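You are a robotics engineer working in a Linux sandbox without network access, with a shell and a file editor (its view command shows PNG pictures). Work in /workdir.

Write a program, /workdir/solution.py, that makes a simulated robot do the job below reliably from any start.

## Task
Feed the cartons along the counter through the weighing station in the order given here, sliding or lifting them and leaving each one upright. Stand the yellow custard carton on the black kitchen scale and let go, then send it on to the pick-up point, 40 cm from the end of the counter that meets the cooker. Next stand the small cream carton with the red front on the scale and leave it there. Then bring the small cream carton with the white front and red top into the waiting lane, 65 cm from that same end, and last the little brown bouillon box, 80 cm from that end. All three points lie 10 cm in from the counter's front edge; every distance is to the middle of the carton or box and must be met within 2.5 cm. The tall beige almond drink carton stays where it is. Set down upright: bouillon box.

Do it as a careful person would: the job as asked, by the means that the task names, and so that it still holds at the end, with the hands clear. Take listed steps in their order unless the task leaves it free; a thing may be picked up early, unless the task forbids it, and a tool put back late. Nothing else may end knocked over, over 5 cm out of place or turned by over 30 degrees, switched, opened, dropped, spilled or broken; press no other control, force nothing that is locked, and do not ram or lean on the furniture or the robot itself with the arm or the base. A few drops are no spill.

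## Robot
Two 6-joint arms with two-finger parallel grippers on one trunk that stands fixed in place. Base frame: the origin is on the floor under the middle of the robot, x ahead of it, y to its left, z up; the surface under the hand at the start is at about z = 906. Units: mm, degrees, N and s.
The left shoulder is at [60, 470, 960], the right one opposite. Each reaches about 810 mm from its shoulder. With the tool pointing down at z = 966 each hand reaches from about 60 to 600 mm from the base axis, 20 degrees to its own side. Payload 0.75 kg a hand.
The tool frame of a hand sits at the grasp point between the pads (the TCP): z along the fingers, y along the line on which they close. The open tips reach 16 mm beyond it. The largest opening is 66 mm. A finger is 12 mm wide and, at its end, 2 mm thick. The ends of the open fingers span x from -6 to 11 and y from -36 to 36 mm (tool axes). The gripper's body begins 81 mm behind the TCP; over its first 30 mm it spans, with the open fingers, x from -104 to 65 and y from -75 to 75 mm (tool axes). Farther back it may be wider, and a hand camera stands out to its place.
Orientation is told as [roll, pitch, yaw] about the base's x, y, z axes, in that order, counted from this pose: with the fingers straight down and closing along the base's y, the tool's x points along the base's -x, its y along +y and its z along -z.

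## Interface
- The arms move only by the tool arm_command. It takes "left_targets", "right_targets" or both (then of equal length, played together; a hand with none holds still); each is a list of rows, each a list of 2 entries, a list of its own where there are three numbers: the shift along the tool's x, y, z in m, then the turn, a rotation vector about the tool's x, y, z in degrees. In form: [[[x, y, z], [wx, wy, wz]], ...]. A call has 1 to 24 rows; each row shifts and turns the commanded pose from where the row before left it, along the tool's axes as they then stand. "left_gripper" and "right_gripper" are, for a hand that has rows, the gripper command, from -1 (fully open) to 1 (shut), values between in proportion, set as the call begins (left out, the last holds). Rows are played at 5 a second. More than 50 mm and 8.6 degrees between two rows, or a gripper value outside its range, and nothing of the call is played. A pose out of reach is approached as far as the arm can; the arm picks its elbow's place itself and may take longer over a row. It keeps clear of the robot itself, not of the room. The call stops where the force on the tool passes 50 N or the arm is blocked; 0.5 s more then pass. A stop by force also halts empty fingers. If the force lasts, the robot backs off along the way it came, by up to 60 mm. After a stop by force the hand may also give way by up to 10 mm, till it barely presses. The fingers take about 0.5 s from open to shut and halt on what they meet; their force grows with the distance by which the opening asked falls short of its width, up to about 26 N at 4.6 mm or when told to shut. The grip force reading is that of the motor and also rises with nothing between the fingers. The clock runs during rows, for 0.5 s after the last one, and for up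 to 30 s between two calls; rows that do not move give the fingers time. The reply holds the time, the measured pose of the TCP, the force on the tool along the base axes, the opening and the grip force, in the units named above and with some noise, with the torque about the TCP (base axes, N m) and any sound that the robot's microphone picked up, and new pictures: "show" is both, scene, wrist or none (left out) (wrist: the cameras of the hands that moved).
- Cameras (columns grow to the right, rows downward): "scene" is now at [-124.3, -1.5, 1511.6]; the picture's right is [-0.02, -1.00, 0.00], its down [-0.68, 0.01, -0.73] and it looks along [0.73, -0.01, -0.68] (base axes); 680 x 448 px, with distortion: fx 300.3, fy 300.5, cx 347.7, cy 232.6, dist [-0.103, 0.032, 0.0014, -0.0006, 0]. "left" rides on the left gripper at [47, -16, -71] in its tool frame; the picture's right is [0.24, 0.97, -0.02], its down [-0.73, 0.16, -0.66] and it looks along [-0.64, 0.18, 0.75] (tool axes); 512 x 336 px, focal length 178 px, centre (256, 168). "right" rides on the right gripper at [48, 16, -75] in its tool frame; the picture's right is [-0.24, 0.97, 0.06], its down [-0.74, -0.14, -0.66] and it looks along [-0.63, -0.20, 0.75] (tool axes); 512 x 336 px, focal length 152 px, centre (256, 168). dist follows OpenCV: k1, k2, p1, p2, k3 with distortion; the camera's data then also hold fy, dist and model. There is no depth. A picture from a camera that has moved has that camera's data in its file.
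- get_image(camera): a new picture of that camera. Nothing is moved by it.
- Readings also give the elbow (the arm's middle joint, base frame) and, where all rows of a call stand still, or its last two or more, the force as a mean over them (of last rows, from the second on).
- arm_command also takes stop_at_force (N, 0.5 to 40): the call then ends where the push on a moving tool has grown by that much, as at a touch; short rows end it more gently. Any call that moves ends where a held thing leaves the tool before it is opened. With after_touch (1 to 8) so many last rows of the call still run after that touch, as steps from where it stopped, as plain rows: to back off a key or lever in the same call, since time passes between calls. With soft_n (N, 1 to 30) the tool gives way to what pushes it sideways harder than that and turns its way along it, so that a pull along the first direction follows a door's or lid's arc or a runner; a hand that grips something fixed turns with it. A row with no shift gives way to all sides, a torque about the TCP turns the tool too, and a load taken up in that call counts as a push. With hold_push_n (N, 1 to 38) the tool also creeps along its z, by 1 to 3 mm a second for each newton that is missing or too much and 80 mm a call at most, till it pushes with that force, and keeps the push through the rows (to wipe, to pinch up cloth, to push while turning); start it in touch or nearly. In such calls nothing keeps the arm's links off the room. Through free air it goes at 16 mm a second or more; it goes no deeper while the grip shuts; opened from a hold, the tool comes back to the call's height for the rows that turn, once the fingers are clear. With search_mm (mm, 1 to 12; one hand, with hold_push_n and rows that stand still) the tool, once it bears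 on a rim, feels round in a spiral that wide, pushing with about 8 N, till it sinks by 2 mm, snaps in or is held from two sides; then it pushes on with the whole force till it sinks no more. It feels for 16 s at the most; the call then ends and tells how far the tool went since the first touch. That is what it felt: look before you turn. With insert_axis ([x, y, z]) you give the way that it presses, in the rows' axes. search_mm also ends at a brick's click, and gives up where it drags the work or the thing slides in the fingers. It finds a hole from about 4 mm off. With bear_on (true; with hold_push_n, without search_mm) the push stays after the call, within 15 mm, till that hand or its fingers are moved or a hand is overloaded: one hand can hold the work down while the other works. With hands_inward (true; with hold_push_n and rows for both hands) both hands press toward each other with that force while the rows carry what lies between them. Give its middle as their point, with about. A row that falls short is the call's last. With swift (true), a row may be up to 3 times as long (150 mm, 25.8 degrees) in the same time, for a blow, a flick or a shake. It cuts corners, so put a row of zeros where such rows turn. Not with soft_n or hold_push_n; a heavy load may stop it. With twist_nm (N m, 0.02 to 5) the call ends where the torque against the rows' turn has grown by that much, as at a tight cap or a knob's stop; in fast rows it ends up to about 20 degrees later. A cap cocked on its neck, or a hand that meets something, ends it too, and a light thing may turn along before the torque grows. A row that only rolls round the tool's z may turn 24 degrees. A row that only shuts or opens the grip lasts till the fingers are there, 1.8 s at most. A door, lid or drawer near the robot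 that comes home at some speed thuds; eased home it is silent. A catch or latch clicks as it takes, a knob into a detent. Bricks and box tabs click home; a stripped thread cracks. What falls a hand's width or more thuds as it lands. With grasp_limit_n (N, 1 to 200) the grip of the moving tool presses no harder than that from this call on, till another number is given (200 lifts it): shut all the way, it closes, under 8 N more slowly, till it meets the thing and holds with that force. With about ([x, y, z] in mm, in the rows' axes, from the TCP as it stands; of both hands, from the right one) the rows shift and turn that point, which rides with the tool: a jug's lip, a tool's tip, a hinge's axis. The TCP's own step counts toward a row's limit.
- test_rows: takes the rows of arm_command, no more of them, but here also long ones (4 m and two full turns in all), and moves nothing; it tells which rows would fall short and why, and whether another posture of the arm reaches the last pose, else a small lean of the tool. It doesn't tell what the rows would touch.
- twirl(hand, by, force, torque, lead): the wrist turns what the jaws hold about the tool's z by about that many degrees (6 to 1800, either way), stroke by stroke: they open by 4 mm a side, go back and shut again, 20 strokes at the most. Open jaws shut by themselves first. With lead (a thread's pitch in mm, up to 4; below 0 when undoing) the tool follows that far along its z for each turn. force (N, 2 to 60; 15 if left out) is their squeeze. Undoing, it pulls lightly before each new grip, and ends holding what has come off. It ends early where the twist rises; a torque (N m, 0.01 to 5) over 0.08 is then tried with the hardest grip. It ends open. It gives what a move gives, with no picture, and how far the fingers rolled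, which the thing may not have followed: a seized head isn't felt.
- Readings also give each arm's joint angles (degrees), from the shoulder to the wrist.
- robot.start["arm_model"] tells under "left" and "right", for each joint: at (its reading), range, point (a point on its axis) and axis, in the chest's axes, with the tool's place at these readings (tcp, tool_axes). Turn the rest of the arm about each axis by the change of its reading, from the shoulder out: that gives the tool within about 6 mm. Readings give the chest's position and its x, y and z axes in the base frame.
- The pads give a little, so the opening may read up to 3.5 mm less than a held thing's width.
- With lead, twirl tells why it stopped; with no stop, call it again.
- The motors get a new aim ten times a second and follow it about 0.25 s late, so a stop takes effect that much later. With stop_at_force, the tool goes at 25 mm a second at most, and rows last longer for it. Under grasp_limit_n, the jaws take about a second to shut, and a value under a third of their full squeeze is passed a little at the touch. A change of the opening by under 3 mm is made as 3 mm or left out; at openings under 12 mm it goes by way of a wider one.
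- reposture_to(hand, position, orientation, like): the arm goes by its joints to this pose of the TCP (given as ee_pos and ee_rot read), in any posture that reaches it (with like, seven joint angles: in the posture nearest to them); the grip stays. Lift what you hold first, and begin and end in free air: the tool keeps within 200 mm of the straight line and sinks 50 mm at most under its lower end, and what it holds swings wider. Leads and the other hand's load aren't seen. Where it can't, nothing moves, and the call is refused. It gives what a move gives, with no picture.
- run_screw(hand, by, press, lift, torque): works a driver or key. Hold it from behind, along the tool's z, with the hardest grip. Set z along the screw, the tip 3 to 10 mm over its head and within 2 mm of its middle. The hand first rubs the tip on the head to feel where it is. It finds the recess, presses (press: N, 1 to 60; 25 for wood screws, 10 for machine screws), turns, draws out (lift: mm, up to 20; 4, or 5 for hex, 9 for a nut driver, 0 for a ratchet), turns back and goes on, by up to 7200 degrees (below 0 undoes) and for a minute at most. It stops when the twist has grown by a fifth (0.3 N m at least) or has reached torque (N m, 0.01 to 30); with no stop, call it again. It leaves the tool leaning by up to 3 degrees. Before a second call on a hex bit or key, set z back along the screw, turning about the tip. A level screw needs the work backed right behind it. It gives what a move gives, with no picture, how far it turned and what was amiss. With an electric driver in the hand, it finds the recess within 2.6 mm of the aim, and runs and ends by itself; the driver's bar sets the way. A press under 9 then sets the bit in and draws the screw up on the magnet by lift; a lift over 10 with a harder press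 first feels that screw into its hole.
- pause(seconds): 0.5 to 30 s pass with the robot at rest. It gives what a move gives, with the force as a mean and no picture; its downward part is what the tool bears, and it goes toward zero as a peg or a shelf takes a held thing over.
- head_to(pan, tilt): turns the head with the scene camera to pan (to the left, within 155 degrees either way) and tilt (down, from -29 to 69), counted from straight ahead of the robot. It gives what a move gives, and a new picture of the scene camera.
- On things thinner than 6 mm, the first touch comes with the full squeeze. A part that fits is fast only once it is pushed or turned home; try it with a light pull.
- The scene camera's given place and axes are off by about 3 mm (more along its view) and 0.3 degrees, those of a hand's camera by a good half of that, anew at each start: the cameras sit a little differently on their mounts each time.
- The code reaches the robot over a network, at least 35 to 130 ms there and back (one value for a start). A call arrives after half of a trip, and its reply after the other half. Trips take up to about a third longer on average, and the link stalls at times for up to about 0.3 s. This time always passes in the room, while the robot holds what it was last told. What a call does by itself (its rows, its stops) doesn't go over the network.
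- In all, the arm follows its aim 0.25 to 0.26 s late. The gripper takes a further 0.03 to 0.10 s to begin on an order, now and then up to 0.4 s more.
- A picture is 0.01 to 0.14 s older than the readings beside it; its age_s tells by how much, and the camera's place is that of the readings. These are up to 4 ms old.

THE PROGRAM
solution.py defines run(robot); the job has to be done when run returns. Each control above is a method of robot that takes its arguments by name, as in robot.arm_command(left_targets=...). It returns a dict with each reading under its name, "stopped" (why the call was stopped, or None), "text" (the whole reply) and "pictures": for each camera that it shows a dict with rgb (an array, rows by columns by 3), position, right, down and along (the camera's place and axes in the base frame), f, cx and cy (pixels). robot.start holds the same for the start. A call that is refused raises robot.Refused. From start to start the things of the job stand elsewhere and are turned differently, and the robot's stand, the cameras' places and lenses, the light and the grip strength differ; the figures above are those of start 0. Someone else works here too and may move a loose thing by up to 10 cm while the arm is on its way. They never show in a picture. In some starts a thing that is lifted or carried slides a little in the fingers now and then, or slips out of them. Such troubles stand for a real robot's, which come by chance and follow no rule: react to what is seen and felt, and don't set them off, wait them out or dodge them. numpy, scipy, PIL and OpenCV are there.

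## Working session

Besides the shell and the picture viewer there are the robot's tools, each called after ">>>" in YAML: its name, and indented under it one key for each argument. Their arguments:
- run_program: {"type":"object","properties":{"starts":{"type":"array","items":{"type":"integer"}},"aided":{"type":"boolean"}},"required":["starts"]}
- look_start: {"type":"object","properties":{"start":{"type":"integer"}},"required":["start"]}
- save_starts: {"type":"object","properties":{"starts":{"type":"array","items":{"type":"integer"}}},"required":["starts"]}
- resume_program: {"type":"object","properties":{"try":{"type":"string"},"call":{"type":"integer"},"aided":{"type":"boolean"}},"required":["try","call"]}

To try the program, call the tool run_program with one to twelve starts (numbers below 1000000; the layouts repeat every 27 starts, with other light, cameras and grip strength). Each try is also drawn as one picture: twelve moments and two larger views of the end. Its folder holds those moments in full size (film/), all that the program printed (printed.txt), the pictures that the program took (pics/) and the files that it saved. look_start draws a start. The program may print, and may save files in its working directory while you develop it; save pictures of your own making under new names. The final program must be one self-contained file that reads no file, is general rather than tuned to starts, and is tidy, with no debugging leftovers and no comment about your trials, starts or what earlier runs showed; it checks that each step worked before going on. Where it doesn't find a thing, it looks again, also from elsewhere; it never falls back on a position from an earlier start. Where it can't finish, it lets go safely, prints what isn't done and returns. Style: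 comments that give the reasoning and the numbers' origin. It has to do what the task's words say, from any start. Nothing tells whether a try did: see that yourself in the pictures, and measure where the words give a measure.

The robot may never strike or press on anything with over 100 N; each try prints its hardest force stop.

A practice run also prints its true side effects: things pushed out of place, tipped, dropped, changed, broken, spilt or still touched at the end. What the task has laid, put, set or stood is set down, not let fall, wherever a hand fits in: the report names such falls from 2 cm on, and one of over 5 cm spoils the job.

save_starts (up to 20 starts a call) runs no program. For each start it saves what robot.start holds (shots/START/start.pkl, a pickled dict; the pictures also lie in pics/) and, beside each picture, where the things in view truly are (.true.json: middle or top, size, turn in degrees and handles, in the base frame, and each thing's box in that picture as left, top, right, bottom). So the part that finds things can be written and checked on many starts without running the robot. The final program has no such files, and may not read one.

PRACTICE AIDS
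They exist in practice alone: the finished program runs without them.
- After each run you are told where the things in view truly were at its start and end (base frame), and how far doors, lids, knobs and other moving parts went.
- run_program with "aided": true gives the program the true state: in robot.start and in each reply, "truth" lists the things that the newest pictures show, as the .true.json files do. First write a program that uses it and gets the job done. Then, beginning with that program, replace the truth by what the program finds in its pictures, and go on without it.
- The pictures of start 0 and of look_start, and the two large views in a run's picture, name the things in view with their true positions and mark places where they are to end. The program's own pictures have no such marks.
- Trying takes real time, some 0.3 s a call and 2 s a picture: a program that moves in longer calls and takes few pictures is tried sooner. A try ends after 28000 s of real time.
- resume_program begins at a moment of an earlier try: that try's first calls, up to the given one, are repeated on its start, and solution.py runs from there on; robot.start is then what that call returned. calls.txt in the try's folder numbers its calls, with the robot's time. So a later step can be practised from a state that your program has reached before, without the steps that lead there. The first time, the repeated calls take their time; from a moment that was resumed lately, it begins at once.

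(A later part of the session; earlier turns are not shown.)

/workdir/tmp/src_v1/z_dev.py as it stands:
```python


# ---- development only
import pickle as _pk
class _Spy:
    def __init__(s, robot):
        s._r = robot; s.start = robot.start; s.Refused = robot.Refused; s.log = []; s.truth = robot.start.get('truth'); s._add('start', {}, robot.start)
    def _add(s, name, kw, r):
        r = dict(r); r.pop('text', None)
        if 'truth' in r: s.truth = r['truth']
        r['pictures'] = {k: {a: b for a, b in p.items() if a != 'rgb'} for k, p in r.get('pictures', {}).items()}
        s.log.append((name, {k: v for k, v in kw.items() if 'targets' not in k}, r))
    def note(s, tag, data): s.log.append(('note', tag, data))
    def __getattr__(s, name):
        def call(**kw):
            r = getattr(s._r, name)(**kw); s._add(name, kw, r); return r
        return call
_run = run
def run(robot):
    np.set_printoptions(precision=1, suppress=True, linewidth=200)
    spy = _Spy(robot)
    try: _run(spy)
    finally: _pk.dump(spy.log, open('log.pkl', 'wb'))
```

```bash
cd /workdir && cat src/d_plan.py src/z_dev.py
```

```text
# ---------------------------------------------------------------- planning

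FAR, NEAR = 1.0, 0.36   # the two stops on the way in from which the hand looks; 0 is the grip itself


def approach(kind, foot, azimuth, tilt, away=0.0):
    """The hand's pose for gripping a thing that stands at foot, or on the way there. Cartons are taken by the
    cap, which is round and narrow whichever way they are turned, and hang upright from it. The finger's lowest
    corner (16 mm beyond the TCP, 8 mm off its axis) goes to the cap's foot, or half way down the box."""
    sin, cos = np.sin(np.radians(tilt)), np.cos(np.radians(tilt))
    depth, back, up, lean = (CAP_FOOT - 1.5, 100, 60, 12) if kind.capped else (kind.height / 2, 30, 115, 0)
    tcp = foot[:3] - (4 * sin + back * away) * heading(azimuth) + (depth + 16 * cos + 8 * sin + up * away) * UP
    return np.r_[tcp, azimuth, tilt - lean * away]


def foot_under(kind, pose):
    """Where the foot of a thing is that the hand holds in this pose."""
    return pose[:3] - approach(kind, np.zeros(3), pose[3], pose[4])[:3]


def hand_points(arm, gap):
    """Points on the hand's outside, in the tool's frame, from the robot's description."""
    fingers = [block(xs, (-gap / 2 - thick, gap / 2 + thick), (z,))
               for xs, thick, z in (((-3, 8), 2, 16), ((-15, 19), 12, -13), ((-27, 30), 26, -42))]
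    return np.vstack(fingers + [block((-32, 32), np.linspace(-78, 78, 7), (-75, -112)),
                                block((-106, -70, 65), (-30, 0, 30), (-81, -112)),
                                block((-45, 45), (-40, 40), (-150, -200)), arm.mount[0] + block(*[(-13, 13)] * 3)])


def distance_beside(points, place, half, radius=0.0):
    """The level distance of points from a rectangle whose corners are rounded by radius; below 0 inside."""
    beyond = np.abs((points - place[:3]) @ turn(UP * np.radians(place[3]))[:, :2]) - half + radius
    return np.linalg.norm(np.maximum(beyond, 0), axis=-1) + np.minimum(beyond.max(-1), 0) - radius


class Move:
    """One grip, carry and release; the carry goes by way of `via`, with the thing's foot `lift` over the ground."""

    def __init__(self, arm, kind, goal, tilt, azimuths, via, lift):
        self.arm, self.kind, self.goal, self.tilt = arm, kind, goal, tilt
        self.azimuths, self.via, self.lift = azimuths, via, lift

    def pose(self, place, away):
        """The pose on the way to the grip. The hand lines up with the box as it was seen last."""
        lined_up = 0 if self.kind.capped else wrap(2 * (place[3] - self.azimuths[0])) / 2
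        return approach(self.kind, place, self.azimuths[0] + lined_up, self.tilt, away)


class Planner:
    """Chooses moves that are easy for the arm and keep the hand and its load off the other things."""

    LOW, HIGH = 14.0, 160.0   # a carry just clears the ground, so that a slip does no harm; or clears the cartons

    def __init__(self, counter, places):
        self.counter, self.places = counter, places
        self.lifting_reach = 675.0

    def ground(self, points, margin=0.0):
        """The height of what lies under the points: the counter, or within `margin` of it the scale."""
        beside = distance_beside(points, self.places[SCALE], SCALE.half) if SCALE in self.places else np.inf
        return self.counter.corner[2] + SCALE.height * ramp(beside, 1.5 * margin + 1e-6, margin)

    def crowding(self, points, but=None):
        """A cost that rises as the points (last but one axis) come near any thing; 1 at 12 mm, 9 at a touch."""
        room = np.full(points.shape[:-2], np.inf)
        for kind, place in self.places.items():
            if kind is but or kind is SCALE:
                continue
            if kind is BLENDER:   # round; its dial and, higher up, its handle may stand out to any side
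                parts = [(100, 100, 0, 150), (75, 75, 150, 380), (120, 120, 215, 345)]
            elif kind.capped:
                parts = [(kind.half + 2, 0, 0, CAP_FOOT - 2), (14, 14, 0, CAP_TOP)]
            else:
                parts = [(kind.half + 2, 0, 0, kind.height + (15 if kind is ALMOND else 0))]
            for half, radius, low, high in parts:
                above = np.abs(points[..., 2] - place[2] - (low + high) / 2) - (high - low) / 2
                room = np.minimum(room, np.maximum(distance_beside(points, place, half, radius), above).min(-1))
        return (np.maximum(18 - room, 0) / 6) ** 2

    def cost(self, arm, poses, gap=66, but=None):
        """The cost of the worst of these poses (last but one axis)."""
        points = poses[..., None, :3] + hand_points(arm, gap) @ np.swapaxes(tool_axes(poses), -1, -2)
        return arm.strain(poses).max(-1) + self.crowding(points, but).max(-1)

    def slid(self, arm, start):
        """Where a thing is lifted. Farther than 675 mm out, the shoulder can hold a full carton but may be too weak
        to raise it, so the thing is first slid straight towards the shoulder."""
        return arm.nearer(start, max(arm.reach(start) - self.lifting_reach, 0))

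    def route(self, move, start):
        """The carried thing's foot and the hand's azimuth along a carry, every 15 mm or so."""
        corners = np.array([start[:3], move.via, move.goal])
        marks = np.r_[0, np.cumsum(np.linalg.norm(np.diff(corners[:, :2], axis=0), axis=1) + 1e-6)]
        swing = wrap(move.azimuths[1] - move.azimuths[0])
        share = np.linspace(0, 1, int(max(marks[-1] / 15, abs(swing) / 4)) + 3)
        feet = np.stack([np.interp(share * marks[-1], marks, corners[:, k]) for k in range(3)], -1)
        feet[:, 2] = self.ground(feet, np.linalg.norm(move.kind.half) + 15) + move.lift
        return feet, move.azimuths[0] + swing * share

    def carry_cost(self, move, start):
        slid = self.slid(move.arm, start)
        feet, azimuths = self.route(move, slid)
        feet, azimuths = np.vstack([np.linspace(start[:3], slid[:3], 3), feet]), np.r_[[azimuths[0]] * 3, azimuths]
        grip = approach(move.kind, np.zeros(3), 0, move.tilt)
        poses = np.c_[feet + grip[0] * heading(azimuths) + grip[2] * UP, azimuths, np.full(len(feet), move.tilt)]
        rim = block(*[np.linspace(-half, half, 4) for half in move.kind.half], (2,))
        yaws = start[3] + azimuths - azimuths[0]
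        load = feet[:, None] + rim[:, :1] * heading(yaws)[:, None] + rim[:, 1:2] * heading(yaws + 90)[:, None] + 2 * UP
        crowding = self.crowding(load, move.kind)
        # A neighbour that stands close at the start is no fault of the route, unless the route goes nearer still.
        crowding = np.where(crowding > min(crowding[0] + 0.3, 8), crowding, 0).max()
        length = np.linalg.norm(np.diff(feet[:, :2], axis=0), axis=1).sum()
        return (self.cost(move.arm, poses, 27, move.kind) + crowding + length / 250 + (move.lift - self.LOW) / 25
                + abs(azimuths[-1] - azimuths[0]) / 150)

    def single(self, arm, kind, start, goal, limit):
        """The cheapest move of one arm and its cost, if that is under the limit."""
        best, ends = (limit, None), []
        for tilt in (35, 42, 50, 55, 60, 65, 70, 25) if kind.capped else (10, 0, 20, 35, 50):
            options = []
            for foot in (start, goal):
                azimuths = bearing(foot[:3] - arm.shoulder) + np.arange(-75, 76, 7.5)
                if not kind.capped:   # the box is taken across its thickness, and may be turned a little
                    azimuths = start[3] + np.add.outer([0, 180], [0] if foot is start else [0, -25, 25]).ravel()
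                costs = self.cost(arm, np.array([[approach(kind, foot, azimuth, tilt, away)
                                                  for away in (0, 0.15, NEAR, 0.65, FAR)] for azimuth in azimuths]),
                                  but=kind)
                options.append([(costs[k], azimuths[k]) for k in np.argsort(costs)[:7:2 if kind.capped else 1]])
            awkward = ((tilt - 40) / 30) ** 2 if kind.capped else tilt / 100
            ends += [((a[0] + b[0]) / 2 + awkward, tilt, (a[1], b[1])) for a in options[0] for b in options[1]
                     if abs(wrap(b[1] - a[1])) < 100]
        middle = (start[:3] + goal) / 2
        vias = [middle] + [point + reach * heading(self.counter.yaw + angle) for point, reach in (
            (start[:3], 70), (start[:3], 140), (middle, 90)) for angle in range(0, 360, 45)]
        vias = [via for via in vias if 50 < self.counter.measure(via)[1] < 520]
        for base, tilt, azimuths in sorted(ends)[:25]:
            for via, lift in [(via, self.LOW) for via in vias] + [(middle, self.HIGH)]:
                if base + (np.linalg.norm(via - start[:3]) + np.linalg.norm(goal - via)) / 250 < best[0] - 0.4:
                    move = Move(arm, kind, goal, tilt, azimuths, via, lift)
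                    cost = base + self.carry_cost(move, start)
                    if cost < best[0]:
                        best = cost, move
        return best

    def plan(self, arms, kind, goal_for, relay):
        """The next move towards the goal. Where no arm reaches both ends with ease, the thing is first stood on
        a free spot of the counter, to be gripped anew or taken over by the other arm. `arms` maps each arm to
        the cost of calling on it."""
        start, best = self.places[kind], (30.0, None)
        for arm, fee in arms.items():
            cost, move = self.single(arm, kind, start, goal_for(arm), best[0] - fee)
            if move:
                best = cost + fee, move
        again = 3.5   # what a second grip is worth in the costs above
        spots = self.counter.point(*np.mgrid[420:700:65, 110:260:65]).reshape(-1, 3) if relay else []
        for spot in spots:
            ring = spot + 55 * heading(np.arange(0, 360, 30)) + 2 * UP
            if best[0] < again + 3 or self.crowding(ring, kind) > 0 or self.ground(ring).max() > spot[2] + 1:
                continue
            for second, second_fee in arms.items():
                rest = self.single(second, kind, np.r_[spot, start[3]], goal_for(second), best[0] - again - second_fee)
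                for arm, fee in arms.items() if rest[1] else ():
                    extra = rest[0] + again + max(fee, second_fee)
                    cost, move = self.single(arm, kind, start, spot, best[0] - extra)
                    if move:
                        best = cost + extra, move
        if best[1] is None:
            raise Trouble(f"no clear way was found to move the {kind.name}")
        return best[1]


# ---- development only
import pickle as _pk, time as _tm, traceback as _tb
class _Spy:
    def __init__(s, robot):
        s._r = robot; s.start = robot.start; s.Refused = robot.Refused; s.log = []; s.truth = robot.start.get('truth'); s._add('start', {}, robot.start); s.n = 0
    def _add(s, name, kw, r):
        r = dict(r); r.pop('text', None)
        if 'truth' in r: s.truth = r['truth']
        r['pictures'] = {k: {a: b for a, b in p.items() if a != 'rgb'} for k, p in r.get('pictures', {}).items()}
        s.log.append((name, {k: v for k, v in kw.items() if 'targets' not in k}, r))
    def note(s, tag, data): s.log.append(('note', tag, data))
    def __getattr__(s, name):
        def call(**kw):
            r = getattr(s._r, name)(**kw); s.n += 1; s._add(name, kw, r); return r
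        return call
_run = run
def run(robot):
    np.set_printoptions(precision=1, suppress=True, linewidth=200)
    spy = _Spy(robot); T = []; J = []
    def say(*a): T.append(f'{spy.n:3d} ' + ' '.join(str(x) for x in a))
    def wrap_(cls, name, after, before=None):
        f = getattr(cls, name)
        def g(s, *a, **k):
            b = before(s, *a, **k) if before else None
            try: r = f(s, *a, **k)
            except Exception as e: say('EXC in', name, repr(e)[:150]); raise
            after(s, r, b, *a, **k); return r
        setattr(cls, name, g)
    uv = lambda j, p: np.r_[j.counter.measure(p), p[2] - j.counter.corner[2], p[3:]].round().astype(int)
    show = lambda j: ' '.join(f'{k.name[:3]}{uv(j, p)}' for k, p in j.places.items())
    wrap_(Job, '__init__', lambda s, r, b, *a: J.append(s))
    wrap_(Arm, 'send', lambda s, r, b, aims, **o: spy.note('send', dict(side=s.side, aims=np.array(aims), q0=b[0], aim0=b[1], q=s.q.copy(), sense=s.sense.copy(), gap=s.gap, load=s.load, off=s.offsets.copy(), force=r[s.side + '_wrist_force'], o=o)), lambda s, *a, **k: (s.q.copy(), s.aim.copy()))
    wrap_(Arm, 'settle', lambda s, r, b, g, w: say('   settle', b[0], *(('->', (s.pose() - g)[:3], spy.n - b[1]) if spy.n > b[1] else ())), lambda s, g, w: ((s.pose() - g)[:3], spy.n))
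    wrap_(Arm, 'follow', lambda s, r, b, p, rows=20: spy.note('follow', dict(want=np.array(p[-1]), got=s.pose(), load=s.load, n=spy.n)))
    wrap_(Job, 'search', lambda s, r, b, l: say('search', len(l), show(s), f'{_tm.process_time() - b:.0f}s'), lambda *a: _tm.process_time())
    wrap_(Job, 'recheck', lambda s, r, b, l, *a: say('  recheck', *[f"{k.name[:3]}{(s.places[k] - p)[[0, 1, 3]].round().astype(int) if k in s.places else ' LOST'}" for k, p in b.items() if s.places.get(k) is not p]), lambda s, *a: dict(s.places))
    wrap_(Job, 'calibrate', lambda s, r, b, a: say('calib', a.side, sum(v[0] is a for v in s.calibration.views), 'level', round(s.calibration.level, 1), a.offsets, a.mount_error, s.calibration.scene_error))
    wrap_(Planner, 'plan', lambda s, m, b, *a, **k: say('PLAN', m.kind.name[:5], m.arm.side, 'tilt', m.tilt, 'az', np.round(m.azimuths), 'via', uv(J[0], m.via)[:2], 'goal', uv(J[0], m.goal), 'lift', m.lift, f'{_tm.process_time() - b:.0f}s'), lambda *a, **k: _tm.process_time())
    wrap_(Job, 'pick', lambda s, r, b, m, f: (say(' pick', r, 'gap', m.arm.gap, *max(near, key=lambda x: x[0], default=())), near.clear()))
    wrap_(Job, 'deliver', lambda s, r, b, k, w: say('DELIVERED', k.name[:5], w, round(s.miss(k, w), 1)))
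    wrap_(Job, 'review', lambda s, r, b: say('REVIEW', [round(float(s.miss(*x)), 1) for x in STEPS[1:]], show(s), 'corner', s.counter.corner, round(s.counter.yaw, 2)))
    wrap_(Look, '__init__', lambda s, r, b, c, h, g: spy.note('look', dict(pos=c.position, axes=c.axes, given=c.picture['position'], mask=np.packbits(h), granite=g, n=spy.n, places={k.name: p for k, p in J[0].places.items()}, counter=(J[0].counter.corner, J[0].counter.yaw))))
    _refine = refine; near = []
    def ref(looks, kind, place, others=(), free_height=False):
        r = _refine(looks, kind, place, others, free_height)
        if free_height: near.append((round(r[1]), round(r[2], 2), r[0] - J[0].places[kind]))
        return r
    globals()['refine'] = ref
    try: _run(spy)
    except Exception: print(_tb.format_exc()[-900:])
    finally:
        _pk.dump(spy.log, open('log.pkl', 'wb')); open('trace.txt', 'w').write('\n'.join(T) + '\n')
```

```bash
cd /workdir && cat src/b_calib.py src/c_see.py
```

```text
class Calibration:
    """Finds the counter's height, the scene camera's error and the arms' errors together, from spots of
    granite that both the scene camera and a hand's camera have seen."""

    LEVEL = 910.0   # the counter is about this high in the base frame, give or take a centimetre
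    # The errors to be expected, in mm and degrees, from the robot's description.
    SCENE_SPREAD = np.array([3, 3, 6, 0.3, 0.3, 0.3, 8])
    ARM_SPREAD = np.array([0.7, 1, 1, 3, 3, 3, 2, 2, 4, 0.2, 0.2, 0.2])

    def __init__(self):
        self.scene_error, self.level = np.zeros(6), self.LEVEL
        self.views = []

    def scene_camera(self, picture):
        return Camera(picture).nudged(self.scene_error)

    def add(self, arm, picture, scene_picture, scene_clear):
        """Takes in a hand's picture; tells whether the granite was recognised in it."""
        hand = arm.camera(picture, arm.q)
        hand_clear = 1 - outline(hand, arm.solids()[-5:-1]).astype(np.float32)
        known = sum(view[0] is arm for view in self.views) >= 2
        pairs = match_granite(self.scene_camera(scene_picture), scene_clear, hand, hand_clear, self.level,
                              10 if known else 30)
        if pairs is not None:
            self.views.append((arm, picture, arm.q.copy(), scene_picture, *pairs))
        return pairs is not None

    def fit(self, arm, with_scene):
        """Least squares over the arm's views; the scene's part is kept once things have been located by it."""
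        views = [view[1:] for view in self.views if view[0] is arm]

        def misses(x):
            arm.offsets, arm.mount_error = x[:6], x[6:12]
            if with_scene:
                self.scene_error, self.level = x[12:18], self.LEVEL + x[18]
            # The spots of one view share its errors, so each counts as if it were 2 pixels unsure.
            parts = [(arm.camera(picture, q).project(self.scene_camera(scene).onto_level(spots, self.level))
                      - pixels).ravel() / 2 for picture, q, scene, spots, pixels in views]
            return np.concatenate(parts + [x / spread])

        spread = np.r_[self.ARM_SPREAD, self.SCENE_SPREAD][:19 if with_scene else 12]
        start = np.r_[arm.offsets, arm.mount_error, self.scene_error, self.level - self.LEVEL][:len(spread)]
        return misses(least_squares(misses, start, x_scale=spread, max_nfev=8).x)


# ---------------------------------------------------------------- what the things look like

OWN, WHITE = (1, 0), (0, 1)   # a colour is told as its shares of the thing's own colour and of white


def panel(half, low, high):
    return [(-half, low), (half, low), (half, high), (-half, high)]


class Kind:
    """A box with its print. Faces are lists of (colour, polygon), in mm across and up; opposite faces are alike."""

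    def __init__(self, name, hue, size, front=(), side=(), top=(), rounds=(), period=180, weight=0.0):
        self.name, self.hue, self.period, self.weight = name, hue, period, weight
        self.capped = rounds is CAP
        self.half = np.array(size[:2]) / 2
        self.height = CAP_TOP if self.capped else size[2]
        self.corners = block((-self.half[0], self.half[0]), (-self.half[1], self.half[1]), (0, self.height))
        patches = [(UP, colour, [(a, b, size[2]) for a, b in polygon]) for colour, polygon in top]
        for colour, radius, low, high in rounds:
            ring = [radius * heading(angle) for angle in range(0, 360, 30)]
            patches += [(a + b, colour, [a + low * UP, b + low * UP, b + high * UP, a + high * UP])
                        for a, b in zip(ring, ring[1:] + ring[:1])]
            patches.append((UP, colour, [point + high * UP for point in ring]))
        for k, face in enumerate((side, front, side, front)):
            normal, across = heading(90 * k), heading(90 * k + 90)
            patches += [(normal, colour, [self.half[k % 2] * normal + a * across + b * UP for a, b in polygon])
                        for colour, polygon in face]
        self.points = np.vstack([polygon for _, _, polygon in patches])
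        self.normals = np.array([normal for normal, _, _ in patches])
        self.ends = np.cumsum([0] + [len(polygon) for _, _, polygon in patches])
        self.planes = (self.normals * self.points[self.ends[:-1]]).sum(1)
        self.colours = [(255.0 * own, 255.0 * white, 255.0) for _, (own, white), _ in patches]

    def solid(self, place):
        """A place is [x, y, z of the foot, yaw]."""
        return place[:3] + self.corners @ turn(UP * np.radians(place[3])).T

    def paint(self, place, camera, corner, zoom, shape):
        """The thing as the camera would see it in a window: own colour, white and cover, from 0 to 1."""
        axes = turn(UP * np.radians(place[3]))
        pixels = ((camera.project(place[:3] + self.points @ axes.T) - corner) * zoom * 16).round().astype(np.int32)
        canvas = np.zeros((shape[1], shape[0], 3), np.uint8)
        for k in np.flatnonzero(self.normals @ ((camera.position - place[:3]) @ axes) > self.planes):
            cv2.fillPoly(canvas, [pixels[self.ends[k]:self.ends[k + 1]]], self.colours[k], cv2.LINE_AA, 4)
        return canvas.astype(np.float32) / 255


CAP_FOOT, CAP_TOP = 125.5, 136.5
CAP = [((0, 0.6), 16, 122.5, CAP_FOOT), (OWN, 13, CAP_FOOT, CAP_TOP)]
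EAR = (OWN, [(-26, 121), (26, 121), (0, 95)])
BARCODE = ((0, 0.4), panel(16, 6, 26))
CUSTARD = Kind("custard carton", "yellow", (70, 47, 122),
               [(OWN, panel(35, 1, 122)), ((0.1, 0.9), panel(29, 91, 114)), ((0.5, 0), panel(29, 66, 77)),
                ((0, 0.5), [(-12, 16), (12, 16), (29, 34), (-29, 34)]),
                (WHITE, [(-12, 30), (12, 30), (29, 40), (22, 51), (0, 55), (-22, 51), (-29, 40)])],
               [(WHITE, panel(23, 1, 122)), (OWN, [(-23, 122), (23, 122), (0, 99)]), BARCODE],
               [(OWN, panel(36, -23.5, 23.5))], rounds=CAP, weight=6.5)
RED_CREAM = Kind("red-fronted cream carton", "red", (52, 52, 121),
                 [(OWN, panel(26, 0, 121)), ((0.5, 0.3), panel(21, 100, 107)), ((0.5, 0.3), panel(14, 73, 88)),
                  (WHITE, [(-26, 25), (-12, 30), (8, 49), (26, 57), (26, 63), (8, 59), (-26, 46)])],
                 [(OWN, panel(26, 0, 121)), (WHITE, panel(22.5, 3, 108)), EAR, BARCODE],
                 [(OWN, panel(27, -26, 26))], rounds=CAP, weight=3.2)
WHITE_CREAM = Kind("white-fronted cream carton", "red", (52, 52, 121),
                   [(OWN, panel(26, 0, 121)), (WHITE, panel(26, 42, 119)), ((0.25, 0.65), panel(18, 69, 109))],
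                   [(WHITE, panel(26, 0, 121)), EAR, BARCODE],
                   [(OWN, panel(27, -26, 26))], rounds=CAP, weight=3.2)
BOUILLON = Kind("bouillon box", "brown", (86, 22, 71),
                [(OWN, panel(43, 3, 71)), ((0.3, 0.2), panel(18, 8, 32)), ((0.6, 0), panel(12, 36, 66))],
                [(OWN, panel(11, 3, 71)), (WHITE, panel(10, 3, 65))],
                [(OWN, panel(43, -11, 11)), ((0.3, 0.4), panel(15, -5, 8))], weight=0.8)
SCALE = Kind("scale", "black", (170, 220, 18), [(OWN, panel(80, 8, 18))], [(OWN, panel(105, 8, 18))],
             [(OWN, panel(83, -107, 107)), ((0, 0.7), panel(32, -100, -70)), ((0.3, 0.1), panel(23, 83, 98))],
             period=360)
ALMOND = Kind("almond drink carton", "beige", (88, 60, 194),
              [(WHITE, panel(44, 0, 194)), ((0.9, 0.5), panel(44, 0, 88)),
               ((0.2, 0.9), [(-18, 34), (40, 34), (40, 88), (-18, 88)]),
               ((0.3, 0), [(0, 45), (22, 45), (37, 65), (22, 80), (0, 80), (-15, 65)])],
              [(WHITE, panel(30, 0, 194)), ((0.9, 0.6), [(-30, 194), (30, 194), (0, 164)]), BARCODE],
              [((0.9, 0.6), panel(44, -30, 30))])
BLENDER = Kind("blender", "red", (180, 180, 380), period=20,
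               rounds=[(OWN, 86, 12, 70), (OWN, 79, 70, 110), (OWN, 67, 110, 150), ((0, 0), 50, 150, 178)])


def ramp(values, low, high):
    return np.clip((values - low) / (high - low), 0, 1)


class Look:
    """A picture as shares of plain colours. The granite's mean colour in that camera sets the white balance."""

    def __init__(self, camera, hidden, granite):
        self.camera, self.hidden = camera, hidden
        rgb = camera.picture["rgb"].astype(np.float32)
        grey = granite.mean()
        r, g, b = cv2.split(rgb * np.float32(grey / granite))
        red, yellow = (r - np.maximum(g, b)) / (r + 20), (np.minimum(r, g) - b) / (g + 20)
        self.shares = {
            "red": ramp(red, 0.12, 0.5) * ramp((g - b) / (r + 20), 0.3, 0.15),
            "yellow": ramp(yellow, 0.05, 0.3) * ramp(red, 0.2, 0.1) * ramp(g, 0.6 * grey, grey),
            "brown": ramp(red + yellow, 0.05, 0.22) * ramp(red, 0.02, 0.08) * ramp(red, 0.45, 0.3),
            "beige": ramp(red + yellow, -0.12, 0) * ramp(red + yellow, 0.4, 0.25) * ramp(g, grey + 15, grey + 55),
            "black": ramp(cv2.dilate(cv2.GaussianBlur(rgb.max(2), (0, 0), 0.7), np.ones((3, 3))), grey, 0.6 * grey),
            "white": ramp(rgb.min(2), grey + 15, min(grey + 100, 245))}


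class Window:
    """The part of a look round a thing, at a fixed number of mm a pixel, for comparing it with paintings."""

    def __init__(self, look, kind, place, others, pixels, margin):
        self.camera, self.kind = look.camera, kind
        distance = np.linalg.norm(place[:3] + kind.height / 2 * UP - self.camera.position)
        self.grain = max(kind.height, 2 * kind.half.max()) / pixels
        self.zoom = distance / self.camera.focal[0] / self.grain
        self.spread = 2 * (pixels // 8) + 1
        spots = self.camera.project(kind.solid(place))
        self.corner = np.maximum(spots.min(0) - margin / self.zoom, 0)
        far = np.minimum(spots.max(0) + margin / self.zoom, np.array(self.camera.size) - 1)
        self.shape = tuple(((far - self.corner) * self.zoom).astype(int))
        self.usable = min(self.shape) > margin + 4 and spots.min() > -5000
        if self.usable:
            nearer = [solid for solid in others if np.linalg.norm(solid.mean(0) - self.camera.position) < distance]
            clear = self.cut(1 - (look.hidden | outline(self.camera, nearer)).astype(np.float32))
            self.clear = np.float32(clear > 0.99)[..., None]
            self.seen = self.cut(np.dstack([look.shares[kind.hue], look.shares["white"]])) * self.clear
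            self.evening = self.clear / (self.smooth(self.clear) + 1e-3)   # so that what is hidden makes no border

    def cut(self, image):
        if self.zoom < 0.8:
            image = cv2.GaussianBlur(image, (0, 0), 0.4 / self.zoom)
        matrix = np.c_[np.eye(2), -self.corner] * self.zoom
        return cv2.warpAffine(image.astype(np.float32), matrix, self.shape, flags=cv2.INTER_LINEAR)

    def paint(self, place):
        return self.kind.paint(place, self.camera, self.corner, self.zoom, self.shape)

    def smooth(self, image):
        return cv2.blur(image, (self.spread, self.spread)).reshape(image.shape)

    def compare(self, place):
        """How much of the painting's contrast the picture has, and how much there is. The contrast is the painting
        less its blurred self: it weighs the borders between colours, whatever lies behind the thing."""
        painting = self.paint(place)[..., :2] * self.clear
        contrast = (painting - self.smooth(painting) * self.evening).ravel()
        return np.array([contrast @ self.seen.ravel(), contrast @ painting.ravel()])


def in_view(look, kind, place, others):
    """Whether the look should show a good third of the thing; the whole has a contrast of 1100 to 2000."""
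    window = Window(look, kind, place, others, 100, 22)
    near = np.linalg.norm(place[:3] - look.camera.position) < 3.5 * look.camera.focal[0]   # 3.5 mm a pixel
    return near and window.usable and window.compare(place)[1] > 650


def share_seen(look, kind, place, others):
    window = Window(look, kind, place, others, 100, 22)
    found, wanted = window.compare(place) if window.usable else (0, 0)
    return found / (wanted + 1)


def candidates(look, kind, seeds, spacing, count):
    """Rough places of a thing: its painting at each seed, in each yaw, is slid over the picture nearby."""
    found = []
    for seed in seeds:
        pixels = 36
        reach = int(0.7 * spacing * pixels / max(kind.height, 2 * kind.half.max()))
        window = Window(look, kind, np.r_[seed, 45], [], pixels, 7 + reach)
        if not window.usable or window.seen[..., 0].max() < 0.5:
            continue
        seen = cv2.copyMakeBorder(window.seen, *[reach] * 4, cv2.BORDER_CONSTANT)
        middle = seed + kind.height / 2 * UP
        for yaw in np.arange(0, kind.period, 20):
            painting = window.paint(np.r_[seed, yaw])[..., :2]
            contrast = painting - window.smooth(painting)
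            fits = cv2.matchTemplate(seen, contrast, cv2.TM_CCORR) / np.sqrt((contrast * painting).sum() + 1)
            _, best, _, spot = cv2.minMaxLoc(fits)
            shifted = look.camera.project(middle) + (np.array(spot) - reach) / window.zoom
            there = look.camera.onto_level(shifted, middle[2])
            if np.linalg.norm(there - middle) < 1.5 * spacing:
                found.append((best, np.r_[there[:2], seed[2], yaw]))
    places = []
    for _, place in sorted(found, key=lambda entry: -entry[0]):
        if all(np.linalg.norm((place - other)[:2]) > 25 or abs(wrap(2 * (place - other)[3])) > 70 for other in places):
            places.append(place)
    return places[:count]


def refine(looks, kind, place, others=(), free_height=False):
    """The place that fits all looks best, the strength of that fit, and the share of contrast that was found."""
    free = [0, 1, 2, 3] if free_height else [0, 1, 3]
    for pixels, step in ((50, 10.0), (100, 3.0)):
        windows = [Window(look, kind, place, others, pixels, 0.22 * pixels) for look in looks]
        windows = [window for window in windows if window.usable]
        moves = step * np.diag([1, 1, 0.5, 55 / kind.half.max()])[free]

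        def compare(amounts):
            return sum((window.compare(place + amounts @ moves) for window in windows), np.array([0.0, 1.0]))

        def weakness(amounts):
            found, wanted = compare(amounts)
            return -found / np.sqrt(wanted)

        simplex = np.vstack([np.zeros(len(free)), np.eye(len(free))])
        best = minimize(weakness, simplex[0], method="Nelder-Mead",
                        options=dict(initial_simplex=simplex, xatol=0.1, fatol=0.05, maxfev=120))
        found, wanted = compare(best.x)
        place = place + best.x @ moves
    return place, -best.fun, found / wanted


class Counter:
    """The counter's frame: u runs from the cooker's end along the front edge, v in from that edge."""

    SLAB = 30.0   # the worktop's thickness; its lower edge is the one that stands out against the white doors

    def __init__(self, corner, yaw):
        self.corner, self.yaw = corner, yaw

    def point(self, u, v):
        return self.corner + np.multiply.outer(u, heading(self.yaw)) + np.multiply.outer(v, heading(self.yaw + 90))

    def measure(self, point):
        return np.array([(point[:3] - self.corner) @ heading(self.yaw + turned) for turned in (0, 90)])


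def find_counter(camera, hidden, level):
    """The counter's frame from a scene picture, or None if its front edge or its end can't be made out."""
    grey = log_grey(camera)
    grain = np.abs(cv2.GaussianBlur(grey, (0, 0), 0.8) - cv2.GaussianBlur(grey, (0, 0), 2.5))
    speckled = ramp(cv2.medianBlur(grain, 5), 0.015, 0.04)
    stone = np.median(grey[(cv2.blur(speckled, (25, 25)) > 0.75) & (hidden == 0)])
    image = np.dstack([speckled, ramp(cv2.GaussianBlur(grey, (0, 0), 0.8), stone + 0.1, stone + 0.35), grey,
                       np.ones_like(grey)]) * (1 - hidden[..., None])

    def strip(frame, us, vs):
        return cv2.split(camera.sample(image, frame.point(*np.meshgrid(us, vs, indexing="ij"))))

    # The front edge, roughly: the longest straight border between smooth bright doors and speckled stone.
    below = np.r_[camera.position[:2], level - Counter.SLAB]
    vs, lines = np.arange(200, 900, 4.0), []
    for yaw in np.arange(-160, -20, 1.0):
        stony, bright = strip(Counter(below, yaw), np.arange(-900, 900, 10.0), vs)[:2]
        doors = cv2.blur(bright * (1 - stony), (3, 1))
        votes = (doors[:, :-12] * cv2.blur(stony * (1 - 0.7 * bright), (9, 1))[:, 8:-4]).sum(0)
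        lines.append((votes.max(), yaw, vs[votes.argmax() + 3]))
    votes, yaw, v = max(lines)
    if votes < 12:
        return None
    front = Counter(Counter(below, yaw).point(0, v), yaw)

    # Finely: a line through the steepest falls of brightness near it, one every 15 mm.
    us, vs = np.arange(-900, 900, 3.0), np.arange(-30, 31, 1.0)
    _, bright, shade, seen = (part.reshape(-1, 5, len(vs)).mean(1) for part in strip(front, us, vs))
    fall = np.exp(shade[:, :-6]) - np.exp(shade[:, 6:])
    good = (seen.min(1) > 0.99) & (bright[:, 10:22].mean(1) > 0.6) & (bright[:, 42:].mean(1) < 0.4)
    if good.sum() < 12:
        return None
    us, edges = us[2::5][good], vs[3 + fall.argmax(1)][good]
    line = np.zeros(2)
    for tolerance in (6, 2):
        line = least_squares(lambda x: x[0] + x[1] * us / 500 - edges, line, loss="cauchy", f_scale=tolerance).x
    front = Counter(front.point(0, line[0]) + Counter.SLAB * UP, yaw + np.degrees(line[1] / 500))

    # The end: where the black cooker gives way to a long run of stone, no farther right than the first door.
    us = np.arange(-1100, us[0] + 60, 1.0)
    stony, _, shade, seen = strip(front, np.r_[us, us[-1] + np.arange(1, 201)], np.arange(15, 260, 3.0))
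    weight = seen.sum(1) + 1e-6
    light = ramp(shade.sum(1) / weight, stone - 0.45, stone - 0.05)
    stony = light * stony.sum(1) / weight
    steps = [(light[k:k + 25].mean() - light[k - 25:k].mean() + light[k:k + 5].mean() - light[k - 5:k].mean())
             * np.sqrt(stony[k:k + 200].mean()) * (weight[k - 20:k + 20].min() > 25) for k in range(30, len(us))]
    if max(steps, default=0) < 0.8:
        return None
    return Counter(front.point(us[30 + np.argmax(steps)] - 3, 0), front.yaw)   # the rounded edge looks dark
```

```bash
cd /workdir && cat tmp/sc.py; cat tmp/tr.py; cat runs/019_start2/trace.txt | cut -c1-170 | grep -v recheck
```

```text
import sys,pickle,glob,os,numpy as np
H=lambda d:np.array([np.cos(np.radians(d)),np.sin(np.radians(d))])
def score(d):
    L=pickle.load(open(d+'/log.pkl','rb'));last={};cre=[];n=0;stops=0
    for name,kw,r in L:
        if name=='note':continue
        n+=1;stops+=bool(r.get('stopped'))
        if r['pictures'] and 'truth' in r:
            c=[t for t in r['truth'] if t['name']=='light cream carton']
            if len(c)==2: cre=c
            for t in r['truth']: last[t['name']]=t
    if not last: return d+' no truth'
    w=last['counter worktop top'] if 'counter worktop top' in last else last['counter worktop']
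    g=lambda u:np.array(w['top'][:2])+(u-543)*H(w['yaw'])-208*H(w['yaw']+90)
    uv=lambda p,q:np.round([(np.array(p[:2])-q)@H(w['yaw']),(np.array(p[:2])-q)@H(w['yaw']+90)]).astype(int).tolist()
    pan=np.array(last['kitchen scale pan']['top'][:2])
    red=min(cre,key=lambda t:np.linalg.norm(t['centre'][:2]-pan));whi=[t for t in cre if t is not red][0]
    return f"{os.path.basename(d):16s} calls {n} stops {stops} cus {uv(last['custard carton']['centre'],g(400))} red {uv(red['centre'],pan)} whi {uv(whi['centre'],g(650))} bou {uv(last['bouillon box']['centre'],g(800))} tilts {[t['tilt'] for t in(last['custard carton'],red,whi,last['bouillon box'])]}"
for p in sys.argv[1:]:
    for d in sorted(glob.glob(f'/workdir/runs/{p}*')):
        try: print(score(d))
        except Exception as e: print(d,repr(e))
import sys,pickle,numpy as np
np.set_printoptions(precision=1,suppress=True,linewidth=200)
L=pickle.load(open(sys.argv[1]+'/log.pkl','rb'))
lo,hi=(int(sys.argv[2]),int(sys.argv[3])) if len(sys.argv)>2 else (0,9999)
n=-1
for name,kw,r in L:
    if name=='note': continue
    n+=1
    if not lo<=n<=hi: continue
    s=f'{n} {name} t={r.get("time")} '
    for side in ('left','right'):
        if side+'_ee_pos' in r and (side=='right' or len(sys.argv)>4): s+=f'{r[side+"_ee_pos"]} {r[side+"_ee_rot"]} gap {r[side+"_finger_gap"]} F {r[side+"_wrist_force"]} '
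    if r.get('stopped'): s+=str(r['stopped'])
    if r['pictures'] and 'truth' in r:
        s+=str(list(r['pictures']))+' '.join(f"{t['name'][:7]}{[int(x) for x in t.get('centre',t.get('top'))]}{t.get('yaw','')}/{t.get('tilt','')}" for t in r['truth'] if any(k in t['name'] for k in('carton','bouil','scale')))
    print(s)
  6 search 1 sca[459 360   0 277] cus[626 342   0  86] red[748 329   0 110] whi[869 292   0  57] bou[932 186   0  95] 7s
 17 calib right 5 level 911.5 [ 0.1 -0.2  0.3 -0.5 -2.4  1.3] [ 1.3  1.1  1.7 -0.1  0.   0. ] [-1.7 -0.8  3.9  0.3 -0.2  0. ]
 17 search 5 sca[460 361   0 277] cus[623 345   0  89] red[750 329   0 112] whi[869 290   0  55] bou[931 186   0  95] ble[857 485   0  10] alm[668 562   0  89] 68s
 18 PLAN custa right tilt 70 az [16. 22.] via [623 275] goal [550 175   0] lift 14.0 23s
 25    settle [-3.1 -1.1  0.9] -> [-0.8  0.2  0.2] 1
 26  pick True gap 25.7 48 0.84 [-0.5 -0.3  0.8  0.2]
 29    settle [ 2.3  2.  -2. ]
 30 EXC in send Stop('stopped in row 7 (right hand): the held thing left the tool; the commanded pose is now the measured one')
 30 EXC in follow Stop('stopped in row 7 (right hand): the held thing left the tool; the commanded pose is now the measured one')
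 33 PLAN custa right tilt 55 az [36. 44.] via [578 212] goal [550 175   0] lift 14.0 12s
 40    settle [-3.1 -2.8  2.5] -> [ 0.2 -0.1  0.7] 1
 41  pick True gap 25.4 49 0.73 [ 1.4  0.9 -1.8 -0.8]
 43    settle [ 2.   1.9 -5.9] -> [ 3.1  1.1 -1.6] 1
 44    settle [ 0.9 -0.8 -2.9]
 46    settle [-2.2 -1.   2.3] -> [-2.8 -0.6  0.6] 1
 49 PLAN custa left tilt 70 az [-34. -32.] via [503 269] goal [452 368  18] lift 14.0 9s
 62 calib left 5 level 911.5 [-0.8  0.1 -0.1  1.8 -1.8 -2.7] [ 0.3  1.   1.4 -0.1 -0.  -0. ] [-1.7 -0.8  3.9  0.3 -0.2  0. ]
 69    settle [-3.4  4.3  4. ] -> [-0.6 -0.6 -0.8] 1
 70  pick True gap 25.7 48 0.85 [ 1.  -0.6 -1.  -0.3]
 71    settle [ 3.7 -1.9 -0.6]
 73    settle [-0.5 -0.2 -1. ]
 75    settle [0.4 0.8 2.5] -> [0.6 0.4 2.2] 1
 78 DELIVERED custa the scale 13.7
 78 PLAN custa left tilt 70 az [-16. -15.] via [424 235] goal [400 100   0] lift 14.0 23s
 85    settle [-3.6  2.1  3. ] -> [ 0.5 -0.4 -0.2] 1
 86  pick True gap 25.7 48 0.87 [-1.2  0.5  0.6  0. ]
 89    settle [ 0.9 -1.  -0.7]
 91    settle [-2.5 -1.3  1.3]
 93    settle [-3.6  3.7  3.2] -> [-4.1  3.8  0.2] 1
 96 DELIVERED custa 400 5.0
 96 PLAN red-f right tilt 60 az [ 7. 22.] via [650 252] goal [550 175   0] lift 14.0 8s
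106    settle [-6.1 -0.7  3.8] -> [ 0.3 -0.6 -0.8] 1
107  pick True gap 26.0 43 0.77 [-3.7 -0.3  2.7 -0.5]
108    settle [ 2.5  0.5 -1.6]
111    settle [-0.1 -1.8  3.1]
112    settle [-3.6 -2.8  0.7]
115 PLAN red-f left tilt 70 az [-26. -31.] via [551 242] goal [450 367  18] lift 14.0 4s
125    settle [-4.9  2.3  2.4] -> [-0.1  0.   0.5] 1
126  pick True gap 26.0 38 0.74 [-1.6  0.6  0.4  0.3]
127    settle [ 2.5 -1.7 -2.7]
130    settle [0.9 1.4 0.7]
135    settle [0.5 0.6 4.3] -> [-2.3  0.   2.2] 4
138 PLAN red-f left tilt 70 az [-46. -31.] via [449 364] goal [451 368  18] lift 14.0 6s
146    settle [-4.3  1.5  1.9] -> [ 0.  -0.4 -0.5] 2
147  pick True gap 26.0 35 0.68 [ 0.4 -0.5 -0.2  0.8]
150    settle [ 2.5 -0.4 -1.7]
152    settle [0.8 2.5 8.7] -> [-0.7  1.2 -2.4] 1
154    settle [-2.6 -1.1  1.7] -> [-1.9 -0.9  1.4] 1
157 DELIVERED red-f the scale 12.1
157 PLAN white right tilt 42 az [12. 41.] via [759 195] goal [650 100   0] lift 14.0 0s
170    settle [-4.7 -0.8  3.2] -> [-2.  -0.5 -3.3] 4
171  pick False gap 58.6 36 0.64 [-0.6 -0.3  0.9 -0.3]
174 PLAN white right tilt 42 az [12. 41.] via [759 196] goal [650 100   0] lift 14.0 0s
181    settle [-6.1  0.8  5.6] -> [ 0.3 -0.2 -0.2] 1
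182  pick True gap 26.0 37 0.65 [-2.1 -0.4  1.5  1. ]
183    settle [ 1.2 -1.   0.6]
186    settle [-0.3 -0.2 -0.3]
187    settle [-4.2 -1.   0. ]
190 DELIVERED white 650 3.7
190 PLAN bouil right tilt 50 az [96. 71.] via [865 143] goal [800 100   0] lift 14.0 0s
200    settle [-0.2 -1.2  5.6] -> [0.2 0.  1. ] 3
201  pick True gap 24.5
202    settle [ 3.5 -0.2 -2.6]
204    settle [-0.6 -1.6  1.8]
208    settle [-0.9 -0.7 11.2] -> [-3.2 -2.1  1.2] 3
211 DELIVERED bouil 800 8.5
214 REVIEW [5.9, 13.3, 3.2, 10.7] sca[459 359   0 277] cus[394  98   0  50] red[454 365  18 117] whi[650  97   0  84] bou[811  99   0  71] ble[857 485   0  10] alm[668 56
```

View /workdir/start0/pics/000_scene.png

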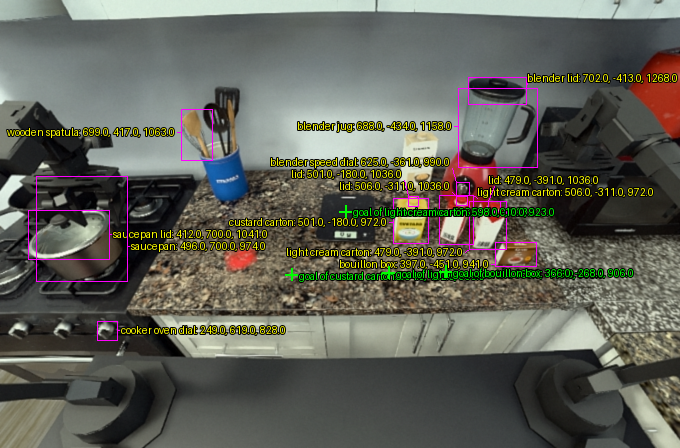

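```bash
cd /workdir && for s in 17 13; do echo == $s; cat runs/019_start$s/trace.txt | cut -c1-150 | grep -v -e recheck -e search -e 'EXC in follow'; done
```

```text
== 17
 18 calib right 5 level 916.3 [-0.1 -0.2  0.5  0.3 -0.  -2.2] [ 1.   0.9 -4.1 -0.   0.1  0. ] [-0.7  0.1  2.8 -0.  -0.1 -0. ]
 19 PLAN custa right tilt 42 az [27. 48.] via [585 176] goal [550 110   0] lift 14.0 3s
 29    settle [-3.8 -2.   3.3] -> [0.7 1.4 1.2] 4
 30  pick True gap 26.1 53 0.79 [ 0.3  0.5 -0.5  0.4]
 31    settle [-0.   2.2 -0.6]
 33    settle [-0.8  0.8 -1.1]
 35    settle [-1.5 -0.2  3.2] -> [-1.9 -0.9  1.2] 1
 38 PLAN custa left tilt 65 az [-33. -35.] via [485 209] goal [420 308  18] lift 14.0 0s
 51 calib left 5 level 916.3 [ 0.7 -0.8  0.9 -0.6 -1.8 -0.1] [-1.9 -0.9  4.5 -0.   0.   0. ] [-0.7  0.1  2.8 -0.  -0.1 -0. ]
 58    settle [-5.1  2.   3.2] -> [-0.3 -0.4 -0.2] 1
 59  pick True gap 24.9 53 0.73 [ 1.7 -0.8 -1.3 -0.8]
 60    settle [ 2.  -2.6 -3.1]
 61 EXC in send Stop('stopped in row 6 (left hand): the force on the tool passed its limit at 50 N (the readings are from after the stop); the command
 64 PLAN custa left tilt 65 az [-29. -28.] via [469 228] goal [419 307  18] lift 14.0 0s
 71    settle [-2.9  2.   3. ] -> [ 0.4 -0.2  0.4] 1
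 72  pick True gap 24.9 54 0.74 [ 1.7 -0.6 -1.  -0.1]
 73 EXC in send Stop('stopped in row 10 (left hand): the held thing left the tool; the commanded pose is now the measured one')
 76 PLAN custa left tilt 65 az [-36. -28.] via [469 228] goal [418 307  18] lift 14.0 0s
 83    settle [-3.6  2.1  6.1] -> [-0.7 -0.6 -0.9] 1
 84  pick True gap 24.6 49 0.71 [ 2.1 -1.3 -1.1 -0.5]
 86    settle [ 3.5 -4.  -6.7] -> [ 4.2 -3.8 -1. ] 1
 88    settle [-0.3  0.  -2.9]
 91    settle [-0.9 -0.1  2.8] -> [-1.4  1.3  2.4] 2
 94 DELIVERED custa the scale 16.6
 94 PLAN custa left tilt 65 az [-28. -33.] via [408 202] goal [400 100   0] lift 14.0 0s
102    settle [-5.4  1.4  2.5] -> [ 0.7 -0.2  0.6] 2
103  pick True gap 24.9 50 0.71 [ 0.7 -0.1  0.2 -0.9]
105    settle [ 1.  -1.3 -2. ]
107    settle [ 1.2 -0.1  3.4]
110    settle [-4.8  4.4  2.5] -> [-2.1  3.6  0.3] 2
113 DELIVERED custa 400 9.0
113 PLAN red-f right tilt 42 az [25. 48.] via [637 175] goal [550 110   0] lift 14.0 2s
125    settle [-2.5 -3.6  3.3] -> [-0.3  0.4  0.2] 3
126  pick True gap 25.8 45 0.81 [0.1 0.3 0.3 0.8]
127    settle [ 1.   0.3 -1.3]
129    settle [-0.9 -0.4  3.2]
130    settle [-0.5 -2.1  1.1]
133 PLAN red-f left tilt 65 az [-33. -35.] via [550 146] goal [419 307  18] lift 14.0 0s
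146    settle [-6.3  3.4  2.9] -> [-0.9 -0.7 -1.6] 4
147  pick True gap 26.1 45 0.77 [-0.7 -0.1  1.1 -1.1]
148    settle [ 0.3 -3.1 -2.8]
152    settle [-2.3  1.1  8.1] -> [-3.8  1.7  0.4] 1
157    settle [-3.   2.8  3.3] -> [-4.7  3.   2.9] 4
160 DELIVERED red-f the scale 10.4
160 PLAN white right tilt 42 az [13. 40.] via [750 154] goal [650 100   0] lift 14.0 0s
173    settle [-6.7 -2.   2.8] -> [0.3 2.  2.1] 4
174  pick True gap 25.8 43 0.85 [-0.1 -0.2 -0.4 -1.7]
175    settle [ 3.2  0.9 -0.1]
178    settle [-0.5 -1.3 -0.8]
179    settle [-2.5 -0.1  1.7]
182 DELIVERED white 650 3.1
182 PLAN bouil right tilt 0 az [94. 69.] via [848  96] goal [800 100   0] lift 14.0 0s
189    settle [ 1.6 -2.   6.4] -> [0.2 0.1 0.1] 1
190  pick True gap 23.7
191    settle [ 3.9  0.8 -0.2]
192    settle [-0.9 -0.5  1. ]
194    settle [-2.  -1.1  1.5] -> [-2.2 -1.   0.9] 1
197 DELIVERED bouil 800 1.6
200 REVIEW [4.4, 14.6, 3.3, 3.8] sca[427 299   0 277] cus[398  96   0 113] red[417 305  18  48] whi[653  98   0  38] bou[804 100   0  67] ble[925 364 
== 13
 16 calib right 5 level 911.3 [-0.2  0.2  0.2 -0.1 -0.6 -5. ] [ 1.4  1.1 -1.1 -0.1  0.1 -0. ] [ 2.4  1.8  0.9 -0.2  0.3 -0.1]
 17 PLAN custa right tilt 50 az [37. 46.] via [562 225] goal [550 175   0] lift 14.0 6s
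 27    settle [-3.8 -2.5  4.2] -> [-0.3 -0.5 -3.3] 4
 28  pick True gap 25.3 37 0.52 [ 0.8  0.2 -1.4 -0.3]
 29    settle [ 1.7  0.2 -2.5]
 31    settle [ 2.6 -0.3 -8.8] -> [2.  4.  0.9] 1
 32    settle [-2.5 -0.1  1.3]
 35 PLAN custa left tilt 65 az [-38. -29.] via [475 254] goal [409 325  18] lift 14.0 0s
 48 calib left 5 level 911.3 [ 1.   0.9 -0.4 -4.   0.4 -0.2] [ 0.6  1.4  2.  -0.2 -0.1 -0.1] [ 2.4  1.8  0.9 -0.2  0.3 -0.1]
 55    settle [-3.   3.1  3.9] -> [-0.2 -0.   0.5] 1
 56  pick True gap 25.5 44 0.77 [-0.7  0.7  0.  -0.9]
 57    settle [ 3.4 -3.7 -2.9]
 61    settle [-0.1  1.4  5.8] -> [-2.2 -0.5  2.4] 2
 63    settle [-3.1 -1.4  1.3] -> [-3.2  0.2  1.1] 1
 66 DELIVERED custa the scale 13.8
 66 PLAN custa left tilt 65 az [-22. -27.] via [405 210] goal [400 100   0] lift 14.0 0s
 73    settle [-4.   1.3  2.5] -> [ 0.7 -0.1  1.2] 1
 74  pick True gap 24.8 42 0.72 [ 0.5 -0.2 -1.  -0.1]
 76    settle [-0.6  0.5 -0.4]
 78    settle [0.2 0.  1.6]
 80    settle [-3.4  4.6  3.2] -> [-3.3  4.3  2.1] 1
 83 DELIVERED custa 400 4.1
 83 PLAN red-f right tilt 42 az [27. 46.] via [628 222] goal [550 175   0] lift 14.0 2s
 96    settle [-4.  -3.2  1.8] -> [ 1.  -0.2 -0.1] 4
 97  pick True gap 26.0 34 0.57 [-2.7 -0.8  2.2 -0.3]
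 98    settle [ 2.6  0.3 -3.2]
100    settle [-1.   1.2  0.2]
102    settle [-2.6  0.9  0.8] -> [-2.  -0.4  0.7] 1
105 PLAN red-f left tilt 65 az [-31. -29.] via [478 249] goal [408 323  18] lift 14.0 0s
115    settle [-3.5  3.   4.1] -> [-0.6  0.1  0.5] 1
116  pick True gap 25.8 35 0.84 [ 0.7  0.1 -0.8  0.1]
118    settle [ 2.1 -2.6 -5.3] -> [ 3.2 -3.5  3.4] 1
121    settle [-1.3  0.   7.9] -> [-0.7  2.   0.5] 1
122    settle [-1.7  2.7  1.3]
125 DELIVERED red-f the scale 16.3
125 PLAN white right tilt 42 az [15. 44.] via [743 161] goal [650 100   0] lift 14.0 0s
137    settle [-6.  -2.2  3.6] -> [ 0.1 -0.  -0.9] 3
138  pick True gap 26.2 36 0.65 [-1.6  0.   0.8 -0.4]
139    settle [3.7 1.2 0.6]
141    settle [0.2 1.2 2.5]
142    settle [-1.6 -1.4  1.2]
145 DELIVERED white 650 0.4
145 PLAN bouil right tilt 10 az [88. 88.] via [844 102] goal [800 100   0] lift 14.0 0s
154    settle [ 0.4 -1.1  6.7] -> [-0.5  0.4 -0.7] 3
155  pick True gap 23.7
156    settle [ 4.6  1.3 -1.8]
157    settle [ 0.9 -0.9  1.1]
158    settle [-3.4 -1.   1.3]
161 DELIVERED bouil 800 1.2
164 REVIEW [5.9, 15.2, 0.6, 2.4] sca[417 315   0 271] cus[394  99   0  39] red[407 321  18  77] whi[651 100   0 162] bou[802 100   0  85] ble[916 419 
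```

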